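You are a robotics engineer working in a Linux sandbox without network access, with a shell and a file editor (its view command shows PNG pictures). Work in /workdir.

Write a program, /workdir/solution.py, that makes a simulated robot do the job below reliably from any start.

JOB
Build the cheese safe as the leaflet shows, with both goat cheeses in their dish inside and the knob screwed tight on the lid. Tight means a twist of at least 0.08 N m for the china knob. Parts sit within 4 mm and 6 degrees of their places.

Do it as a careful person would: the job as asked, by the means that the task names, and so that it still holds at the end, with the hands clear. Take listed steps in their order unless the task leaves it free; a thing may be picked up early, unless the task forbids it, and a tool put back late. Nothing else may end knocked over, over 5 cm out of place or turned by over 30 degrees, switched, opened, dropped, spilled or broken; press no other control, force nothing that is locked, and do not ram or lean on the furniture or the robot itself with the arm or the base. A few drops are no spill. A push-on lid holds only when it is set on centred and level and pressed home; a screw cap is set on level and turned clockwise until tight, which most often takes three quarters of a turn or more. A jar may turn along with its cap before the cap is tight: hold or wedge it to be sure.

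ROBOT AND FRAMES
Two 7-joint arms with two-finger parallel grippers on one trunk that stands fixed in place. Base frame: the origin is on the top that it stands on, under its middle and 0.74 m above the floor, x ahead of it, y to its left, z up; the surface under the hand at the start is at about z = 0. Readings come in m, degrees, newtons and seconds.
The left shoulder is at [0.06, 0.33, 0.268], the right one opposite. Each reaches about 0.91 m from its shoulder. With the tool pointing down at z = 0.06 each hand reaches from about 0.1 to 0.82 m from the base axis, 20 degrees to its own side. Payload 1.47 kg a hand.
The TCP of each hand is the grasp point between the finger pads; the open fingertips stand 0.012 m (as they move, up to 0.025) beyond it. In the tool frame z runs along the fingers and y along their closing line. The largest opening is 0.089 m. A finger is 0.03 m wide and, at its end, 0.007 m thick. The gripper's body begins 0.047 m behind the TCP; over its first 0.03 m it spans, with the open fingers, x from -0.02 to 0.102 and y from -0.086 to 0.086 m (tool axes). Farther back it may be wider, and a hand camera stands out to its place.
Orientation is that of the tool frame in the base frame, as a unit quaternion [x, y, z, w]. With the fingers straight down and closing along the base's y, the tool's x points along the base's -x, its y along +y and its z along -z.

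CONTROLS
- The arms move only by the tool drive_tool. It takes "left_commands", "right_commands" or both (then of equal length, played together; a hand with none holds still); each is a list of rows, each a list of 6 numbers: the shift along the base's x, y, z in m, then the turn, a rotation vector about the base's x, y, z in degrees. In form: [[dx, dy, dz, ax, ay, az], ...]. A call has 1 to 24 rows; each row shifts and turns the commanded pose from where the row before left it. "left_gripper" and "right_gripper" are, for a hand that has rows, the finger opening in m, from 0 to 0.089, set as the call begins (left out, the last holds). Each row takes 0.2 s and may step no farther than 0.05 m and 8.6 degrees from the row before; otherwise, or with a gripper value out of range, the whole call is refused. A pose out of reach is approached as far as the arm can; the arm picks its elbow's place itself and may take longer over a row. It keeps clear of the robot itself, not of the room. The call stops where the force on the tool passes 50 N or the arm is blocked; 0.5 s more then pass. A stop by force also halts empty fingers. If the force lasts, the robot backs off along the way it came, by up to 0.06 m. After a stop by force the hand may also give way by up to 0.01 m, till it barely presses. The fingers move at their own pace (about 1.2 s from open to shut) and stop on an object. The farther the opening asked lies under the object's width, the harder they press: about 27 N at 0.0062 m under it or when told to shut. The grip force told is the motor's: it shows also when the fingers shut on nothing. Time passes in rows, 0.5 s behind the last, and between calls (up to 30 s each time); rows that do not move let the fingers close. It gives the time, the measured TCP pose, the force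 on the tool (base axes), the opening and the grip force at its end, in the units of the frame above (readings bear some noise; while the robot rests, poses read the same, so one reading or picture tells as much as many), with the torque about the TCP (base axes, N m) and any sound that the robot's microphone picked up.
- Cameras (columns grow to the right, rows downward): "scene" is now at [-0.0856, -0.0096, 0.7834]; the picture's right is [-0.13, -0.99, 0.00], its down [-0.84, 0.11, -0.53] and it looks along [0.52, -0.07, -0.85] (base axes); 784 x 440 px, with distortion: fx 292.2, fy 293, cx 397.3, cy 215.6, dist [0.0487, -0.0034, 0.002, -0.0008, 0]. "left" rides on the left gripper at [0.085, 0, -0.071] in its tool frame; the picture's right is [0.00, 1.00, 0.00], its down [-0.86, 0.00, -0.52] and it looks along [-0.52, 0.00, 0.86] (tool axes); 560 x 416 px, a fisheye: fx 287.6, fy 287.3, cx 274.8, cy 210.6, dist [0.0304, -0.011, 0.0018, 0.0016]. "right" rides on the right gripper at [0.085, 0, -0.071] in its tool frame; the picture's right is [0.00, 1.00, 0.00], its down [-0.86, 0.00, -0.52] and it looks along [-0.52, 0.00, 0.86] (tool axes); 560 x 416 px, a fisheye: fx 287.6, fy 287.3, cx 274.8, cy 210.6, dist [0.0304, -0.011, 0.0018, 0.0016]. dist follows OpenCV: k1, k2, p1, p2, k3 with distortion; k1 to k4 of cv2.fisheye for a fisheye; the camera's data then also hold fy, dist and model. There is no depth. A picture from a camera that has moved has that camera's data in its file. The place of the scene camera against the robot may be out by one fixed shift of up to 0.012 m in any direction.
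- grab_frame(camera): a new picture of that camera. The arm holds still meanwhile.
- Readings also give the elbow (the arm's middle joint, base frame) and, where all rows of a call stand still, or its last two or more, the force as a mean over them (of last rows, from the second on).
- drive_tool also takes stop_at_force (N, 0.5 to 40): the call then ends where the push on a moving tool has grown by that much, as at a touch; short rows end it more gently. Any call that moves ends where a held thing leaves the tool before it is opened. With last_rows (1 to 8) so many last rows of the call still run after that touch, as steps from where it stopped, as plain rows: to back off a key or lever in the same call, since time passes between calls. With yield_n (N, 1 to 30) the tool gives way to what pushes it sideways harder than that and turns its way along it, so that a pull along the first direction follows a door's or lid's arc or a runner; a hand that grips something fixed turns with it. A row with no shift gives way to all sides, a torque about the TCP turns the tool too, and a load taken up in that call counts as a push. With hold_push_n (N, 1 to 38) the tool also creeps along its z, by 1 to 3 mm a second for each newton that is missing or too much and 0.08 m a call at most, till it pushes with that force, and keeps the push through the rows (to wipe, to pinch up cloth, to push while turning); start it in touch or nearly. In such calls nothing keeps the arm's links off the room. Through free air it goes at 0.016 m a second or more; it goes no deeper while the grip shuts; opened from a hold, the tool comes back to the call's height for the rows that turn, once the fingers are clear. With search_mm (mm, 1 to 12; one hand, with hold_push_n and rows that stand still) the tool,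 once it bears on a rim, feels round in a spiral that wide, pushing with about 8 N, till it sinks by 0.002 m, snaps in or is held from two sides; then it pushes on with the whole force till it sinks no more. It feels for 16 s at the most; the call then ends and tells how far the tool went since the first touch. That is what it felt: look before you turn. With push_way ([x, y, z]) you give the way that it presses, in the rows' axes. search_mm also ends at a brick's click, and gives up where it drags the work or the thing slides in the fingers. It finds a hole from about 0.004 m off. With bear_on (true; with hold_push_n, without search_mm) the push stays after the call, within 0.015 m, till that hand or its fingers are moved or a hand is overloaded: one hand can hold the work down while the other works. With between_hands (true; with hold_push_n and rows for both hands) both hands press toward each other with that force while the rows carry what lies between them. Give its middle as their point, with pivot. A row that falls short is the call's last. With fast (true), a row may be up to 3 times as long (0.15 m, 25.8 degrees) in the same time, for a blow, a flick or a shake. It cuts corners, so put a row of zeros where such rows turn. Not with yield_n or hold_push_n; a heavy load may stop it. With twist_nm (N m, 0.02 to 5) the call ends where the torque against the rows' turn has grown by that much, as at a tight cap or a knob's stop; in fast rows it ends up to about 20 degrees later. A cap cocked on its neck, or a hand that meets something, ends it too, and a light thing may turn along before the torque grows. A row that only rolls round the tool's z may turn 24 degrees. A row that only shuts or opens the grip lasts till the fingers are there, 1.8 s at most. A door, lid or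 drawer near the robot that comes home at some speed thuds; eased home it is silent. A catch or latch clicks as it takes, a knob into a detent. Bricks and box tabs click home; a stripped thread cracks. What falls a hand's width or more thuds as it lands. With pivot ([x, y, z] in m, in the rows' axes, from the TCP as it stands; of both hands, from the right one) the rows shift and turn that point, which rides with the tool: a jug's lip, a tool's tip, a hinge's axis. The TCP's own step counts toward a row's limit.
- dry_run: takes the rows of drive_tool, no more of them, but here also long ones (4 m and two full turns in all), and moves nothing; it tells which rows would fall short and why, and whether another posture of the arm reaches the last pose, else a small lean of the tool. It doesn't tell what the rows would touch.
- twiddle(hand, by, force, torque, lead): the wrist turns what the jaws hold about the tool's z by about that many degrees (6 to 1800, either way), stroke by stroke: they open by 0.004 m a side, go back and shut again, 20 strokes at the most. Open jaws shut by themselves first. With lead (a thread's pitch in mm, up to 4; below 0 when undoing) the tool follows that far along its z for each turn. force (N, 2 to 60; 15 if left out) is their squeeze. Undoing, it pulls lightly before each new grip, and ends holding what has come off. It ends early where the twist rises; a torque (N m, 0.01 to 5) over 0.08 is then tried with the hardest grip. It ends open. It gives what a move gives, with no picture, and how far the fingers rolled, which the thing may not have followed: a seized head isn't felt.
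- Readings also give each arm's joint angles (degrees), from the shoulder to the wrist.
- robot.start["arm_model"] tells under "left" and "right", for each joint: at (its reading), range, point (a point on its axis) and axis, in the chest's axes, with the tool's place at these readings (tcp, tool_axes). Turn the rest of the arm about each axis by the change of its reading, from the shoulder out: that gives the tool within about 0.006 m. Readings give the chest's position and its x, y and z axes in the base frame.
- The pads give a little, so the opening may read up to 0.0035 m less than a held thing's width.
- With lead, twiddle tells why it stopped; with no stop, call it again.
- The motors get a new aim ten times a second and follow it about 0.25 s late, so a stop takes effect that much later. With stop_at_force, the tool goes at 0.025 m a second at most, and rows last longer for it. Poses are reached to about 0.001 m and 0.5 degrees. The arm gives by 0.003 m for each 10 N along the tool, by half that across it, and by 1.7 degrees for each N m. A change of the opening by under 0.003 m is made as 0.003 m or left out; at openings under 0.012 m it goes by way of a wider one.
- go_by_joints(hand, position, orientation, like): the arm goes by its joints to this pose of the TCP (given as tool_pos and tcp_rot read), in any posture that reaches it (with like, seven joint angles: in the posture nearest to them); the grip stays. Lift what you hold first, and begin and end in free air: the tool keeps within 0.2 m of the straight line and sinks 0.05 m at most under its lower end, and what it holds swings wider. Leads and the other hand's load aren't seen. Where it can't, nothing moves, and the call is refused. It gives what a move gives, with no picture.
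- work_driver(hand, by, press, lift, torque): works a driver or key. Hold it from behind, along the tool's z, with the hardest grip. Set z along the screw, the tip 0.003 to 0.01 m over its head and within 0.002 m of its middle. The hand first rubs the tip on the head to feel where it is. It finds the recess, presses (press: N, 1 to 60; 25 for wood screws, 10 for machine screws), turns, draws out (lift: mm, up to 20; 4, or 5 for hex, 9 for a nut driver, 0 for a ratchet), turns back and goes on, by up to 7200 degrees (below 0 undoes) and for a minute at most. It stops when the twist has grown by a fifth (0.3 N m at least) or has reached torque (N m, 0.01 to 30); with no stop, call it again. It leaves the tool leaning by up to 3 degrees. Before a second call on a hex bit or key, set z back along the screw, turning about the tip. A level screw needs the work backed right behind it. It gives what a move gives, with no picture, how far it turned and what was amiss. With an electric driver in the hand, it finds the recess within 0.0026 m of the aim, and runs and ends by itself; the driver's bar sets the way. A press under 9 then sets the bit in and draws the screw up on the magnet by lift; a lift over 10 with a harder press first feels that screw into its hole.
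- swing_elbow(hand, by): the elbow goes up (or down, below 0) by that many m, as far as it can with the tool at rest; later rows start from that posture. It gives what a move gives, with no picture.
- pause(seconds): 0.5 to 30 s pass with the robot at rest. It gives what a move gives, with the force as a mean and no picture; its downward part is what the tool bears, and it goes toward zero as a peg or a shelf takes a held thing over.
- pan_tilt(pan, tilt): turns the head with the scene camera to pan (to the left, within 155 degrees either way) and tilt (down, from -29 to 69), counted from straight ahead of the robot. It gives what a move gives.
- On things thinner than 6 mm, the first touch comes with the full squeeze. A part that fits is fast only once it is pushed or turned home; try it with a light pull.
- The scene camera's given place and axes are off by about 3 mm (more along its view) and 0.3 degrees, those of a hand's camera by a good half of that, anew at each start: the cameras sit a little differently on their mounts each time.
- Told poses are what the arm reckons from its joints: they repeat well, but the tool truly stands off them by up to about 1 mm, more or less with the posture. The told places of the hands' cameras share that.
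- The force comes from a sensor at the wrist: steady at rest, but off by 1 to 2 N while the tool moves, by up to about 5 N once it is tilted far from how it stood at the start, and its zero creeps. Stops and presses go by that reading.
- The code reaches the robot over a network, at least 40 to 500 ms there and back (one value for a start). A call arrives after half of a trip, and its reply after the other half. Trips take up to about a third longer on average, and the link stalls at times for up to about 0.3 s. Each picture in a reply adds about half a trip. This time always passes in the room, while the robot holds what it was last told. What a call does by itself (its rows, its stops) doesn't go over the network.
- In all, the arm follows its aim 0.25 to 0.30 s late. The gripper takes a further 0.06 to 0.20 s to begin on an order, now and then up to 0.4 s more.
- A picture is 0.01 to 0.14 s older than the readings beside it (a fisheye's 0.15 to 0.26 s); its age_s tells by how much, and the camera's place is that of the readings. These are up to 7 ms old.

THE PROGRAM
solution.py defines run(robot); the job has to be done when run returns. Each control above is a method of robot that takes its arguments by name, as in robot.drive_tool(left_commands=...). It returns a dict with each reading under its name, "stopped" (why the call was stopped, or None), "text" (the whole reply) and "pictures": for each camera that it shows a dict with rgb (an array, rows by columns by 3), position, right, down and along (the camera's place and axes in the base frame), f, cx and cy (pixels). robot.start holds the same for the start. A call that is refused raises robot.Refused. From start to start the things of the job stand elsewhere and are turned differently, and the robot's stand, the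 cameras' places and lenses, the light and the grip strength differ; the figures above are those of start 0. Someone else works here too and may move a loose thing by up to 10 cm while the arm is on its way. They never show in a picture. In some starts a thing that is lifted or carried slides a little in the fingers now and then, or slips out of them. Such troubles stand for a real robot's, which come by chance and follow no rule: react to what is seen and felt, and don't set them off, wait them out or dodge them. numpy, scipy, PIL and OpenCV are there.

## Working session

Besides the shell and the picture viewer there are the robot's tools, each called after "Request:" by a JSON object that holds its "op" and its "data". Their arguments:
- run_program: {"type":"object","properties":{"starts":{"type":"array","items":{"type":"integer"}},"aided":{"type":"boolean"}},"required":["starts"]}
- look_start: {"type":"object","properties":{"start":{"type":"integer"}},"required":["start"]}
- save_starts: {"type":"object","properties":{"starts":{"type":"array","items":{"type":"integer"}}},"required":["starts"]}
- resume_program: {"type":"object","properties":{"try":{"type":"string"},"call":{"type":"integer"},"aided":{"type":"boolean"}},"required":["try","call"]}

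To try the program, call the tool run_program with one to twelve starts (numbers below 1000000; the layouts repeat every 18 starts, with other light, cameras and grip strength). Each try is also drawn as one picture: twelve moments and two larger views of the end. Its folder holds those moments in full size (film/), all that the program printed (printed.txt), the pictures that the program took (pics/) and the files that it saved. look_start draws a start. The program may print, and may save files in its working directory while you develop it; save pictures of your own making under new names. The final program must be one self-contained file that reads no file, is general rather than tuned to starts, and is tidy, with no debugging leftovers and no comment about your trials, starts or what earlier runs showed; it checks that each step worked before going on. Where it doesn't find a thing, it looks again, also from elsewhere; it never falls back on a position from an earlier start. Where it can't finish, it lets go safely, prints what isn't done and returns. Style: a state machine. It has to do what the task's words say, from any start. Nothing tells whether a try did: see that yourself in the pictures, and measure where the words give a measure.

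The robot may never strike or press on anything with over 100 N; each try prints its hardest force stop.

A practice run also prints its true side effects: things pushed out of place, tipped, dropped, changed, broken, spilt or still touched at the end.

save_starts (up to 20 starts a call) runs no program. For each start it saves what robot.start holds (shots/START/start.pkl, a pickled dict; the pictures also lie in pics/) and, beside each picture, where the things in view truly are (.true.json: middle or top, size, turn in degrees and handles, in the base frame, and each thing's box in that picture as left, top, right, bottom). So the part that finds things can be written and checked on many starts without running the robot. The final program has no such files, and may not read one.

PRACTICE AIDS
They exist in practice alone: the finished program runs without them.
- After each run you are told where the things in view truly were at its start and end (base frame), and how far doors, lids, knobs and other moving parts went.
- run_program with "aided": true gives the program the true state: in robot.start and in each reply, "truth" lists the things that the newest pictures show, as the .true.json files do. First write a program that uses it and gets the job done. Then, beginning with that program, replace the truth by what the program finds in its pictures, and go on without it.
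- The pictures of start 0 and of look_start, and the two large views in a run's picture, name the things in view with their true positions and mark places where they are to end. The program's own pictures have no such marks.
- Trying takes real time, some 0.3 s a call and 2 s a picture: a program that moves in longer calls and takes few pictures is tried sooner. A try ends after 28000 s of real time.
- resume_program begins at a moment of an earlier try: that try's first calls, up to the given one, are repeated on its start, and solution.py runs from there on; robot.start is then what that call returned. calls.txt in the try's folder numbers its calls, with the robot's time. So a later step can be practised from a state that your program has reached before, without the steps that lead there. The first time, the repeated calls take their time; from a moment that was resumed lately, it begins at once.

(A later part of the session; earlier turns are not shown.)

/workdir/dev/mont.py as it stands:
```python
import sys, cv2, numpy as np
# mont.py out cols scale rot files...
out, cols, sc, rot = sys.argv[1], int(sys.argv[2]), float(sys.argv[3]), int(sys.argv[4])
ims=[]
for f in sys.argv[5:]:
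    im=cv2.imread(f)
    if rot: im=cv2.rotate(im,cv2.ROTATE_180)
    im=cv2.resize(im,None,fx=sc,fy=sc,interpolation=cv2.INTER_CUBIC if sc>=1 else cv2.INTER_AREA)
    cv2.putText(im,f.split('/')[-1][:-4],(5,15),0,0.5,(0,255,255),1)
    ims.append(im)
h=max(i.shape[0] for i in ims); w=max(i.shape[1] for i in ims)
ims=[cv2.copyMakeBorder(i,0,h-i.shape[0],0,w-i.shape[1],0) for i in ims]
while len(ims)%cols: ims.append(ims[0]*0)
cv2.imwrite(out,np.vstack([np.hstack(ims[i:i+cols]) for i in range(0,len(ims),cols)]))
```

Request:
{"op": "run_program", "data": {"starts": [25,26,27,28,29,30,31,32,33,34,35,36]}}

```text
start 25: the program ran to its end; ended at 30 s after 22 calls; force stops 0; side effects: none; picture: runs/015_start25/film.png
truly, at the start (base frame, m): cheese safe base middle [0.242, -0.024, 0.013], turned 146.0 degrees; grooved post middle [0.225, 0.34, 0.068], turned -90.0 degrees; grooved post middle [0.225, 0.28, 0.068], turned 0.0 degrees; grooved post middle [0.225, 0.22, 0.068], turned -90.0 degrees; grooved post middle [0.225, 0.16, 0.068], turned 0.0 degrees; long gauze panel middle [0.455, 0.305, 0.057], turned -90.0 degrees; long gauze panel middle [0.355, 0.305, 0.057], turned -90.0 degrees; short gauze panel middle [0.405, 0.175, 0.057], turned -90.0 degrees; short gauze panel middle [0.3, 0.175, 0.057], turned -90.0 degrees; blue stoneware dish middle [0.273, -0.244, 0.018], turned -88.0 degrees; goat cheese middle [0.289, -0.393, 0.027], turned 30.0 degrees; goat cheese middle [0.156, -0.408, 0.017], turned -36.0 degrees; cheese safe lid middle [0.411, -0.302, 0.036], turned -88.0 degrees; china knob middle [0.096, -0.234, 0.016], turned 25.0 degrees; panel board middle [0.34, 0.25, 0.015], turned -90.0 degrees; lid board middle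 [0.333, -0.304, 0.011], turned -88.0 degrees
truly, at the end (base frame, m): cheese safe base middle [0.242, -0.024, 0.013], turned 146.0 degrees; grooved post middle [0.225, 0.34, 0.068], turned -90.0 degrees; grooved post middle [0.225, 0.28, 0.068], turned 0.0 degrees; grooved post middle [0.225, 0.22, 0.068], turned -90.0 degrees; grooved post middle [0.225, 0.16, 0.068], turned 0.0 degrees; long gauze panel middle [0.455, 0.305, 0.057], turned -90.0 degrees; long gauze panel middle [0.355, 0.305, 0.057], turned -90.0 degrees; short gauze panel middle [0.405, 0.175, 0.057], turned -90.0 degrees; short gauze panel middle [0.3, 0.175, 0.057], turned -90.0 degrees; blue stoneware dish middle [0.273, -0.244, 0.018], turned -88.0 degrees; goat cheese middle [0.289, -0.393, 0.027], turned 30.0 degrees; goat cheese middle [0.156, -0.408, 0.017], turned -36.0 degrees; cheese safe lid middle [0.411, -0.302, 0.036], turned -88.0 degrees; china knob middle [0.096, -0.234, 0.016], turned 25.0 degrees

start 26: the program ran to its end; ended at 30 s after 22 calls; force stops 0; side effects: none; picture: runs/015_start26/film.png
truly, at the start (base frame, m): cheese safe base middle [0.309, 0.02, 0.013], turned 80.0 degrees; grooved post middle [0.275, 0.39, 0.068], turned -90.0 degrees; grooved post middle [0.275, 0.33, 0.068], turned 0.0 degrees; grooved post middle [0.275, 0.27, 0.068], turned -90.0 degrees; grooved post middle [0.275, 0.21, 0.068], turned 0.0 degrees; long gauze panel middle [0.505, 0.355, 0.057], turned -90.0 degrees; long gauze panel middle [0.405, 0.355, 0.057], turned -90.0 degrees; short gauze panel middle [0.455, 0.225, 0.057], turned -90.0 degrees; short gauze panel middle [0.35, 0.225, 0.057], turned -90.0 degrees; blue stoneware dish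 middle [0.294, -0.193, 0.018], turned -113.0 degrees; goat cheese middle [0.346, -0.403, 0.023], turned -121.0 degrees; goat cheese middle [0.179, -0.333, 0.017], turned 63.0 degrees; cheese safe lid middle [0.472, -0.254, 0.036], turned -87.0 degrees; china knob middle [0.164, -0.195, 0.016], turned -157.0 degrees; panel board middle [0.39, 0.3, 0.015], turned -90.0 degrees; lid board middle [0.394, -0.258, 0.011], turned -87.0 degrees
truly, at the end (base frame, m): cheese safe base middle [0.309, 0.02, 0.013], turned 80.0 degrees; grooved post middle [0.275, 0.39, 0.068], turned -90.0 degrees; grooved post middle [0.275, 0.33, 0.068], turned 0.0 degrees; grooved post middle [0.275, 0.27, 0.068], turned -90.0 degrees; grooved post middle [0.275, 0.21, 0.068], turned 0.0 degrees; long gauze panel middle [0.505, 0.355, 0.057], turned -90.0 degrees; long gauze panel middle [0.405, 0.355, 0.057], turned -90.0 degrees; short gauze panel middle [0.455, 0.225, 0.057], turned -90.0 degrees; short gauze panel middle [0.35, 0.225, 0.057], turned -90.0 degrees; blue stoneware dish middle [0.294, -0.193, 0.018], turned -113.0 degrees; goat cheese middle [0.346, -0.403, 0.023], turned -121.0 degrees; goat cheese middle [0.179, -0.333, 0.017], turned 63.0 degrees; cheese safe lid middle [0.472, -0.254, 0.036], turned -87.0 degrees; china knob middle [0.164, -0.195, 0.016], turned -157.0 degrees

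start 27: the program ran to its end; ended at 28 s after 22 calls; force stops 0; side effects: none; picture: runs/015_start27/film.png
truly, at the start (base frame, m): cheese safe base middle [0.255, -0.081, 0.013], turned 57.0 degrees; grooved post middle [0.175, 0.29, 0.068], turned -90.0 degrees; grooved post middle [0.175, 0.23, 0.068], turned 0.0 degrees; grooved post middle [0.175, 0.17, 0.068], turned -90.0 degrees; grooved post middle [0.175, 0.11, 0.068], turned 0.0 degrees; long gauze panel middle [0.405, 0.255, 0.057], turned -90.0 degrees; long gauze panel middle [0.305, 0.255, 0.057], turned -90.0 degrees; short gauze panel middle [0.355, 0.125, 0.057], turned -90.0 degrees; short gauze panel middle [0.25, 0.125, 0.057], turned -90.0 degrees; blue stoneware dish middle [0.232, -0.298, 0.018], turned -90.0 degrees; goat cheese middle [0.235, -0.412, 0.027], turned -90.0 degrees; goat cheese middle [0.168, -0.455, 0.027], turned -90.0 degrees; cheese safe lid middle [0.368, -0.36, 0.036], turned -90.0 degrees; china knob middle [0.065, -0.212, 0.016], turned -157.0 degrees; small red t-shirt middle [0.561, -0.071, 0.032], its own corners (two of the hem, then the upper outer ends) [[0.476, -0.086, 0.002], [0.553, -0.067, 0.001], [0.609, -0.169, 0.001], [0.504, 0.003, 0.001]], the middle of its top edge [0.651, -0.099, 0.002], 21% lying open; panel board middle [0.29, 0.2, 0.015], turned -90.0 degrees
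truly, at the end (base frame, m): cheese safe base middle [0.255, -0.081, 0.013], turned 57.0 degrees; grooved post middle [0.175, 0.29, 0.068], turned -90.0 degrees; grooved post middle [0.175, 0.23, 0.068], turned 0.0 degrees; grooved post middle [0.175, 0.17, 0.068], turned -90.0 degrees; grooved post middle [0.175, 0.11, 0.068], turned 0.0 degrees; long gauze panel middle [0.405, 0.255, 0.057], turned -90.0 degrees; long gauze panel middle [0.305, 0.255, 0.057], turned -90.0 degrees; short gauze panel middle [0.355, 0.125, 0.057], turned -90.0 degrees; short gauze panel middle [0.25, 0.125, 0.057], turned -90.0 degrees; blue stoneware dish middle [0.232, -0.298, 0.018], turned -90.0 degrees; goat cheese middle [0.235, -0.412, 0.027], turned -90.0 degrees; goat cheese middle [0.168, -0.455, 0.027], turned -90.0 degrees; cheese safe lid middle [0.368, -0.36, 0.036], turned -90.0 degrees; china knob middle [0.065, -0.212, 0.016], turned -157.0 degrees

start 28: the program ran to its end; ended at 28 s after 22 calls; force stops 0; side effects: none; picture: runs/015_start28/film.png
truly, at the start (base frame, m): cheese safe base middle [0.449, -0.095, 0.013], turned 103.0 degrees; grooved post middle [0.275, 0.29, 0.068], turned -90.0 degrees; grooved post middle [0.275, 0.23, 0.068], turned 0.0 degrees; grooved post middle [0.275, 0.17, 0.068], turned -90.0 degrees; grooved post middle [0.275, 0.11, 0.068], turned 0.0 degrees; long gauze panel middle [0.505, 0.255, 0.057], turned -90.0 degrees; long gauze panel middle [0.405, 0.255, 0.057], turned -90.0 degrees; short gauze panel middle [0.455, 0.125, 0.057], turned -90.0 degrees; short gauze panel middle [0.35, 0.125, 0.057], turned -90.0 degrees; blue stoneware dish middle [0.323, -0.299, 0.018], turned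 -89.0 degrees; goat cheese middle [0.328, -0.413, 0.027], turned -89.0 degrees; goat cheese middle [0.27, -0.396, 0.027], turned -90.0 degrees; cheese safe lid middle [0.46, -0.36, 0.036], turned -89.0 degrees; china knob middle [0.247, -0.182, 0.016], turned -22.0 degrees; lid board middle [0.382, -0.361, 0.011], turned -89.0 degrees; panel board middle [0.39, 0.2, 0.015], turned -90.0 degrees
truly, at the end (base frame, m): cheese safe base middle [0.449, -0.095, 0.013], turned 103.0 degrees; grooved post middle [0.275, 0.29, 0.068], turned -90.0 degrees; grooved post middle [0.275, 0.23, 0.068], turned 0.0 degrees; grooved post middle [0.275, 0.17, 0.068], turned -90.0 degrees; grooved post middle [0.275, 0.11, 0.068], turned 0.0 degrees; long gauze panel middle [0.505, 0.255, 0.057], turned -90.0 degrees; long gauze panel middle [0.405, 0.255, 0.057], turned -90.0 degrees; short gauze panel middle [0.455, 0.125, 0.057], turned -90.0 degrees; short gauze panel middle [0.35, 0.125, 0.057], turned -90.0 degrees; blue stoneware dish middle [0.323, -0.299, 0.018], turned -89.0 degrees; goat cheese middle [0.328, -0.413, 0.027], turned -89.0 degrees; goat cheese middle [0.27, -0.396, 0.027], turned -90.0 degrees; cheese safe lid middle [0.46, -0.36, 0.036], turned -89.0 degrees; china knob middle [0.247, -0.182, 0.016], turned -22.0 degrees

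start 29: the program ran to its end; ended at 37 s after 22 calls; force stops 0; side effects: none; picture: runs/015_start29/film.png
truly, at the start (base frame, m): cheese safe base middle [0.398, 0.007, 0.013], turned 175.0 degrees; grooved post middle [0.275, 0.39, 0.068], turned -90.0 degrees; grooved post middle [0.275, 0.33, 0.068], turned 0.0 degrees; grooved post middle [0.275, 0.27, 0.068], turned -90.0 degrees; grooved post middle [0.275, 0.21, 0.068], turned 0.0 degrees; long gauze panel middle [0.505, 0.355, 0.057], turned -90.0 degrees; long gauze panel middle [0.405, 0.355, 0.057], turned -90.0 degrees; short gauze panel middle [0.455, 0.225, 0.057], turned -90.0 degrees; short gauze panel middle [0.35, 0.225, 0.057], turned -90.0 degrees; blue stoneware dish middle [0.285, -0.134, 0.018], turned 177.0 degrees; goat cheese middle [0.358, -0.313, 0.027], turned 179.0 degrees; goat cheese middle [0.239, -0.345, 0.027], turned 39.0 degrees; cheese safe lid middle [0.468, -0.26, 0.036], turned -90.0 degrees; china knob middle [0.177, -0.212, 0.016], turned -6.0 degrees; panel board middle [0.39, 0.3, 0.015], turned -90.0 degrees; lid board middle [0.39, -0.26, 0.011], turned -90.0 degrees
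truly, at the end (base frame, m): cheese safe base middle [0.398, 0.007, 0.013], turned 175.0 degrees; grooved post middle [0.275, 0.39, 0.068], turned -90.0 degrees; grooved post middle [0.275, 0.33, 0.068], turned 0.0 degrees; grooved post middle [0.275, 0.27, 0.068], turned -90.0 degrees; grooved post middle [0.275, 0.21, 0.068], turned 0.0 degrees; long gauze panel middle [0.505, 0.355, 0.057], turned -90.0 degrees; long gauze panel middle [0.405, 0.355, 0.057], turned -90.0 degrees; short gauze panel middle [0.455, 0.225, 0.057], turned -90.0 degrees; short gauze panel middle [0.35, 0.225, 0.057], turned -90.0 degrees; blue stoneware dish middle [0.285, -0.134, 0.018], turned 177.0 degrees; goat cheese middle [0.358, -0.313, 0.027], turned 179.0 degrees; goat cheese middle [0.239, -0.345, 0.027], turned 39.0 degrees; cheese safe lid middle [0.468, -0.26, 0.036], turned -90.0 degrees; china knob middle [0.177, -0.212, 0.016], turned -6.0 degrees

start 30: the program ran to its end; ended at 32 s after 22 calls; force stops 0; side effects: none; picture: runs/015_start30/film.png
truly, at the start (base frame, m): cheese safe base middle [0.318, -0.019, 0.013], turned -162.0 degrees; grooved post middle [0.227, 0.331, 0.068], turned -88.0 degrees; grooved post middle [0.23, 0.271, 0.068], turned 2.0 degrees; grooved post middle [0.232, 0.211, 0.068], turned -88.0 degrees; grooved post middle [0.235, 0.151, 0.068], turned 2.0 degrees; long gauze panel middle [0.459, 0.306, 0.057], turned -88.0 degrees; long gauze panel middle [0.359, 0.302, 0.057], turned -88.0 degrees; short gauze panel middle [0.414, 0.174, 0.057], turned -88.0 degrees; short gauze panel middle [0.309, 0.17, 0.057], turned -88.0 degrees; blue stoneware dish middle [0.255, -0.297, 0.018], turned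 -10.0 degrees; goat cheese middle [0.301, -0.468, 0.022], turned 6.0 degrees; goat cheese middle [0.175, -0.413, 0.024], turned 111.0 degrees; cheese safe lid middle [0.417, -0.3, 0.036], turned -89.0 degrees; china knob middle [0.072, -0.22, 0.016], turned 53.0 degrees; lid board middle [0.339, -0.301, 0.011], turned -89.0 degrees; panel board middle [0.346, 0.246, 0.015], turned -88.0 degrees
truly, at the end (base frame, m): cheese safe base middle [0.318, -0.019, 0.013], turned -162.0 degrees; grooved post middle [0.227, 0.331, 0.068], turned -88.0 degrees; grooved post middle [0.23, 0.271, 0.068], turned 2.0 degrees; grooved post middle [0.232, 0.211, 0.068], turned -88.0 degrees; grooved post middle [0.235, 0.151, 0.068], turned 2.0 degrees; long gauze panel middle [0.459, 0.306, 0.057], turned -88.0 degrees; long gauze panel middle [0.359, 0.302, 0.057], turned -88.0 degrees; short gauze panel middle [0.414, 0.174, 0.057], turned -88.0 degrees; short gauze panel middle [0.309, 0.17, 0.057], turned -88.0 degrees; blue stoneware dish middle [0.255, -0.297, 0.018], turned -10.0 degrees; goat cheese middle [0.301, -0.468, 0.022], turned 6.0 degrees; goat cheese middle [0.175, -0.413, 0.024], turned 111.0 degrees; cheese safe lid middle [0.417, -0.3, 0.036], turned -89.0 degrees; china knob middle [0.072, -0.22, 0.016], turned 53.0 degrees

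start 31: the program ran to its end; ended at 29 s after 22 calls; force stops 0; side effects: none; picture: runs/015_start31/film.png
truly, at the start (base frame, m): cheese safe base middle [0.36, 0.017, 0.013], turned -179.0 degrees; grooved post middle [0.275, 0.34, 0.068], turned -90.0 degrees; grooved post middle [0.275, 0.28, 0.068], turned 0.0 degrees; grooved post middle [0.275, 0.22, 0.068], turned -90.0 degrees; grooved post middle [0.275, 0.16, 0.068], turned 0.0 degrees; long gauze panel middle [0.505, 0.305, 0.057], turned -90.0 degrees; long gauze panel middle [0.405, 0.305, 0.057], turned -90.0 degrees; short gauze panel middle [0.455, 0.175, 0.057], turned -90.0 degrees; short gauze panel middle [0.35, 0.175, 0.057], turned -90.0 degrees; blue stoneware dish middle [0.292, -0.263, 0.018], turned 102.0 degrees; goat cheese middle [0.348, -0.399, 0.027], turned -169.0 degrees; goat cheese middle [0.218, -0.423, 0.022], turned -7.0 degrees; cheese safe lid middle [0.468, -0.31, 0.036], turned -90.0 degrees; china knob middle [0.194, -0.166, 0.016], turned 95.0 degrees; panel board middle [0.39, 0.25, 0.015], turned -90.0 degrees; lid board middle [0.39, -0.31, 0.011], turned -90.0 degrees
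truly, at the end (base frame, m): cheese safe base middle [0.36, 0.017, 0.013], turned -179.0 degrees; grooved post middle [0.275, 0.34, 0.068], turned -90.0 degrees; grooved post middle [0.275, 0.28, 0.068], turned 0.0 degrees; grooved post middle [0.275, 0.22, 0.068], turned -90.0 degrees; grooved post middle [0.275, 0.16, 0.068], turned 0.0 degrees; long gauze panel middle [0.505, 0.305, 0.057], turned -90.0 degrees; long gauze panel middle [0.405, 0.305, 0.057], turned -90.0 degrees; short gauze panel middle [0.455, 0.175, 0.057], turned -90.0 degrees; short gauze panel middle [0.35, 0.175, 0.057], turned -90.0 degrees; blue stoneware dish middle [0.292, -0.263, 0.018], turned 102.0 degrees; goat cheese middle [0.348, -0.399, 0.027], turned -169.0 degrees; goat cheese middle [0.218, -0.423, 0.022], turned -7.0 degrees; cheese safe lid middle [0.468, -0.31, 0.036], turned -90.0 degrees; china knob middle [0.194, -0.166, 0.016], turned 95.0 degrees

start 32: the program ran to its end; ended at 29 s after 22 calls; force stops 0; side effects: none; picture: runs/015_start32/film.png
truly, at the start (base frame, m): cheese safe base middle [0.286, 0.014, 0.013], turned -25.0 degrees; grooved post middle [0.225, 0.39, 0.068], turned -90.0 degrees; grooved post middle [0.225, 0.33, 0.068], turned 0.0 degrees; grooved post middle [0.225, 0.27, 0.068], turned -90.0 degrees; grooved post middle [0.225, 0.21, 0.068], turned 0.0 degrees; long gauze panel middle [0.455, 0.355, 0.057], turned -90.0 degrees; long gauze panel middle [0.355, 0.355, 0.057], turned -90.0 degrees; short gauze panel middle [0.405, 0.225, 0.057], turned -90.0 degrees; short gauze panel middle [0.3, 0.225, 0.057], turned -90.0 degrees; blue stoneware dish middle [0.281, -0.199, 0.018], turned -90.0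 degrees; goat cheese middle [0.301, -0.37, 0.027], turned 28.0 degrees; goat cheese middle [0.191, -0.341, 0.027], turned -79.0 degrees; cheese safe lid middle [0.417, -0.26, 0.036], turned -90.0 degrees; china knob middle [0.1, -0.113, 0.016], turned 49.0 degrees; small red t-shirt middle [0.611, 0.029, 0.032], its own corners (two of the hem, then the upper outer ends) [[0.526, 0.014, 0.002], [0.603, 0.033, 0.001], [0.659, -0.069, 0.001], [0.554, 0.103, 0.001]], the middle of its top edge [0.701, 0.001, 0.002], 21% lying open; lid board middle [0.339, -0.26, 0.011], turned -90.0 degrees
truly, at the end (base frame, m): cheese safe base middle [0.286, 0.014, 0.013], turned -25.0 degrees; grooved post middle [0.225, 0.39, 0.068], turned -90.0 degrees; grooved post middle [0.225, 0.33, 0.068], turned 0.0 degrees; grooved post middle [0.225, 0.27, 0.068], turned -90.0 degrees; grooved post middle [0.225, 0.21, 0.068], turned 0.0 degrees; long gauze panel middle [0.455, 0.355, 0.057], turned -90.0 degrees; long gauze panel middle [0.355, 0.355, 0.057], turned -90.0 degrees; short gauze panel middle [0.405, 0.225, 0.057], turned -90.0 degrees; short gauze panel middle [0.3, 0.225, 0.057], turned -90.0 degrees; blue stoneware dish middle [0.281, -0.199, 0.018], turned -90.0 degrees; goat cheese middle [0.301, -0.37, 0.027], turned 28.0 degrees; goat cheese middle [0.191, -0.341, 0.027], turned -79.0 degrees; cheese safe lid middle [0.417, -0.26, 0.036], turned -90.0 degrees; china knob middle [0.1, -0.113, 0.016], turned 49.0 degrees

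start 33: the program ran to its end; ended at 31 s after 22 calls; force stops 0; side effects: none; picture: runs/015_start33/film.png
truly, at the start (base frame, m): cheese safe base middle [0.348, -0.034, 0.013], turned -175.0 degrees; grooved post middle [0.222, 0.337, 0.068], turned -87.0 degrees; grooved post middle [0.225, 0.277, 0.068], turned 3.0 degrees; grooved post middle [0.229, 0.217, 0.068], turned -87.0 degrees; grooved post middle [0.232, 0.157, 0.068], turned 3.0 degrees; long gauze panel middle [0.453, 0.316, 0.057], turned -87.0 degrees; long gauze panel middle [0.353, 0.31, 0.057], turned -87.0 degrees; short gauze panel middle [0.411, 0.183, 0.057], turned -87.0 degrees; short gauze panel middle [0.306, 0.177, 0.057], turned -87.0 degrees; blue stoneware dish middle [0.273, -0.25, 0.018], turned -84.0 degrees; goat cheese middle [0.304, -0.406, 0.027], turned -164.0 degrees; goat cheese middle [0.225, -0.412, 0.027], turned -84.0 degrees; cheese safe lid middle [0.415, -0.298, 0.036], turned -84.0 degrees; china knob middle [0.095, -0.247, 0.016], turned 25.0 degrees; lid board middle [0.337, -0.305, 0.011], turned -84.0 degrees; panel board middle [0.342, 0.254, 0.015], turned -87.0 degrees
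truly, at the end (base frame, m): cheese safe base middle [0.348, -0.034, 0.013], turned -175.0 degrees; grooved post middle [0.222, 0.337, 0.068], turned -87.0 degrees; grooved post middle [0.225, 0.277, 0.068], turned 3.0 degrees; grooved post middle [0.229, 0.217, 0.068], turned -87.0 degrees; grooved post middle [0.232, 0.157, 0.068], turned 3.0 degrees; long gauze panel middle [0.453, 0.316, 0.057], turned -87.0 degrees; long gauze panel middle [0.353, 0.31, 0.057], turned -87.0 degrees; short gauze panel middle [0.411, 0.183, 0.057], turned -87.0 degrees; short gauze panel middle [0.306, 0.177, 0.057], turned -87.0 degrees; blue stoneware dish middle [0.273, -0.25, 0.018], turned -84.0 degrees; goat cheese middle [0.304, -0.406, 0.027], turned -164.0 degrees; goat cheese middle [0.225, -0.412, 0.027], turned -84.0 degrees; cheese safe lid middle [0.415, -0.298, 0.036], turned -84.0 degrees; china knob middle [0.095, -0.247, 0.016], turned 25.0 degrees

start 34: the program ran to its end; ended at 29 s after 22 calls; force stops 0; side effects: none; picture: runs/015_start34/film.png
truly, at the start (base frame, m): cheese safe base middle [0.318, -0.066, 0.013], turned -91.0 degrees; grooved post middle [0.228, 0.291, 0.068], turned -89.0 degrees; grooved post middle [0.23, 0.231, 0.068], turned 1.0 degrees; grooved post middle [0.231, 0.171, 0.068], turned -89.0 degrees; grooved post middle [0.232, 0.111, 0.068], turned 1.0 degrees; long gauze panel middle [0.459, 0.261, 0.057], turned -89.0 degrees; long gauze panel middle [0.359, 0.259, 0.057], turned -89.0 degrees; short gauze panel middle [0.412, 0.13, 0.057], turned -89.0 degrees; short gauze panel middle [0.307, 0.128, 0.057], turned -89.0 degrees; blue stoneware dish middle [0.294, -0.292, 0.018],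 turned -90.0 degrees; goat cheese middle [0.297, -0.406, 0.027], turned -90.0 degrees; goat cheese middle [0.2, -0.467, 0.027], turned 85.0 degrees; cheese safe lid middle [0.43, -0.355, 0.036], turned -90.0 degrees; china knob middle [0.121, -0.218, 0.016], turned -101.0 degrees; panel board middle [0.345, 0.204, 0.015], turned -89.0 degrees; lid board middle [0.352, -0.354, 0.011], turned -90.0 degrees
truly, at the end (base frame, m): cheese safe base middle [0.318, -0.066, 0.013], turned -91.0 degrees; grooved post middle [0.228, 0.291, 0.068], turned -89.0 degrees; grooved post middle [0.23, 0.231, 0.068], turned 1.0 degrees; grooved post middle [0.231, 0.171, 0.068], turned -89.0 degrees; grooved post middle [0.232, 0.111, 0.068], turned 1.0 degrees; long gauze panel middle [0.459, 0.261, 0.057], turned -89.0 degrees; long gauze panel middle [0.359, 0.259, 0.057], turned -89.0 degrees; short gauze panel middle [0.412, 0.13, 0.057], turned -89.0 degrees; short gauze panel middle [0.307, 0.128, 0.057], turned -89.0 degrees; blue stoneware dish middle [0.294, -0.292, 0.018], turned -90.0 degrees; goat cheese middle [0.297, -0.406, 0.027], turned -90.0 degrees; goat cheese middle [0.2, -0.467, 0.027], turned 85.0 degrees; cheese safe lid middle [0.43, -0.355, 0.036], turned -90.0 degrees; china knob middle [0.121, -0.218, 0.016], turned -101.0 degrees

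start 35: the program ran to its end; ended at 29 s after 22 calls; force stops 0; side effects: none; picture: runs/015_start35/film.png
truly, at the start (base frame, m): cheese safe base middle [0.375, -0.084, 0.013], turned -106.0 degrees; grooved post middle [0.275, 0.29, 0.068], turned -90.0 degrees; grooved post middle [0.275, 0.23, 0.068], turned 0.0 degrees; grooved post middle [0.275, 0.17, 0.068], turned -90.0 degrees; grooved post middle [0.275, 0.11, 0.068], turned 0.0 degrees; long gauze panel middle [0.505, 0.255, 0.057], turned -90.0 degrees; long gauze panel middle [0.405, 0.255, 0.057], turned -90.0 degrees; short gauze panel middle [0.455, 0.125, 0.057], turned -90.0 degrees; short gauze panel middle [0.35, 0.125, 0.057], turned -90.0 degrees; blue stoneware dish middle [0.35, -0.296, 0.018], turned 88.0 degrees; goat cheese middle [0.352, -0.473, 0.027], turned 95.0 degrees; goat cheese middle [0.19, -0.45, 0.017], turned -60.0 degrees; cheese safe lid middle [0.468, -0.36, 0.036], turned -90.0 degrees; china knob middle [0.199, -0.306, 0.016], turned 177.0 degrees; panel board middle [0.39, 0.2, 0.015], turned -90.0 degrees; small red t-shirt middle [0.661, -0.071, 0.032], its own corners (two of the hem, then the upper outer ends) [[0.576, -0.086, 0.002], [0.653, -0.067, 0.001], [0.709, -0.169, 0.001], [0.604, 0.003, 0.001]], the middle of its top edge [0.751, -0.099, 0.002], 21% lying open
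truly, at the end (base frame, m): cheese safe base middle [0.375, -0.084, 0.013], turned -106.0 degrees; grooved post middle [0.275, 0.29, 0.068], turned -90.0 degrees; grooved post middle [0.275, 0.23, 0.068], turned 0.0 degrees; grooved post middle [0.275, 0.17, 0.068], turned -90.0 degrees; grooved post middle [0.275, 0.11, 0.068], turned 0.0 degrees; long gauze panel middle [0.505, 0.255, 0.057], turned -90.0 degrees; long gauze panel middle [0.405, 0.255, 0.057], turned -90.0 degrees; short gauze panel middle [0.455, 0.125, 0.057], turned -90.0 degrees; short gauze panel middle [0.35, 0.125, 0.057], turned -90.0 degrees; blue stoneware dish middle [0.35, -0.296, 0.018], turned 88.0 degrees; goat cheese middle [0.352, -0.473, 0.027], turned 95.0 degrees; goat cheese middle [0.19, -0.45, 0.017], turned -60.0 degrees; cheese safe lid middle [0.468, -0.36, 0.036], turned -90.0 degrees; china knob middle [0.199, -0.306, 0.016], turned 177.0 degrees

start 36: the program ran to its end; ended at 33 s after 22 calls; force stops 0; side effects: none; picture: runs/015_start36/film.png
truly, at the start (base frame, m): cheese safe base middle [0.351, -0.125, 0.013], turned -97.0 degrees; grooved post middle [0.275, 0.24, 0.068], turned -90.0 degrees; grooved post middle [0.275, 0.18, 0.068], turned 0.0 degrees; grooved post middle [0.275, 0.12, 0.068], turned -90.0 degrees; grooved post middle [0.275, 0.06, 0.068], turned 0.0 degrees; long gauze panel middle [0.505, 0.205, 0.057], turned -90.0 degrees; long gauze panel middle [0.405, 0.205, 0.057], turned -90.0 degrees; short gauze panel middle [0.455, 0.075, 0.057], turned -90.0 degrees; short gauze panel middle [0.35, 0.075, 0.057], turned -90.0 degrees; blue stoneware dish middle [0.317, -0.327, 0.018], turned -75.0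 degrees; goat cheese middle [0.328, -0.451, 0.027], turned -88.0 degrees; goat cheese middle [0.268, -0.519, 0.027], turned -15.0 degrees; cheese safe lid middle [0.459, -0.394, 0.036], turned -88.0 degrees; china knob middle [0.227, -0.325, 0.026], turned 65.0 degrees; panel board middle [0.39, 0.15, 0.015], turned -90.0 degrees; lid board middle [0.381, -0.397, 0.011], turned -88.0 degrees
truly, at the end (base frame, m): cheese safe base middle [0.351, -0.125, 0.013], turned -97.0 degrees; grooved post middle [0.275, 0.24, 0.068], turned -90.0 degrees; grooved post middle [0.275, 0.18, 0.068], turned 0.0 degrees; grooved post middle [0.275, 0.12, 0.068], turned -90.0 degrees; grooved post middle [0.275, 0.06, 0.068], turned 0.0 degrees; long gauze panel middle [0.505, 0.205, 0.057], turned -90.0 degrees; long gauze panel middle [0.405, 0.205, 0.057], turned -90.0 degrees; short gauze panel middle [0.455, 0.075, 0.057], turned -90.0 degrees; short gauze panel middle [0.35, 0.075, 0.057], turned -90.0 degrees; blue stoneware dish middle [0.317, -0.327, 0.018], turned -75.0 degrees; goat cheese middle [0.328, -0.451, 0.027], turned -88.0 degrees; goat cheese middle [0.268, -0.519, 0.027], turned -15.0 degrees; cheese safe lid middle [0.459, -0.394, 0.036], turned -88.0 degrees; china knob middle [0.227, -0.325, 0.026], turned 65.0 degrees
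```

```bash
cd /workdir
python dev/mont.py tmp/a.png 4 0.8 0 $(for d in runs/010_* runs/015_*; do ls $d/pics/*_right.png | sed -n 3p; done | head -16)
```

```text
(no output)
```

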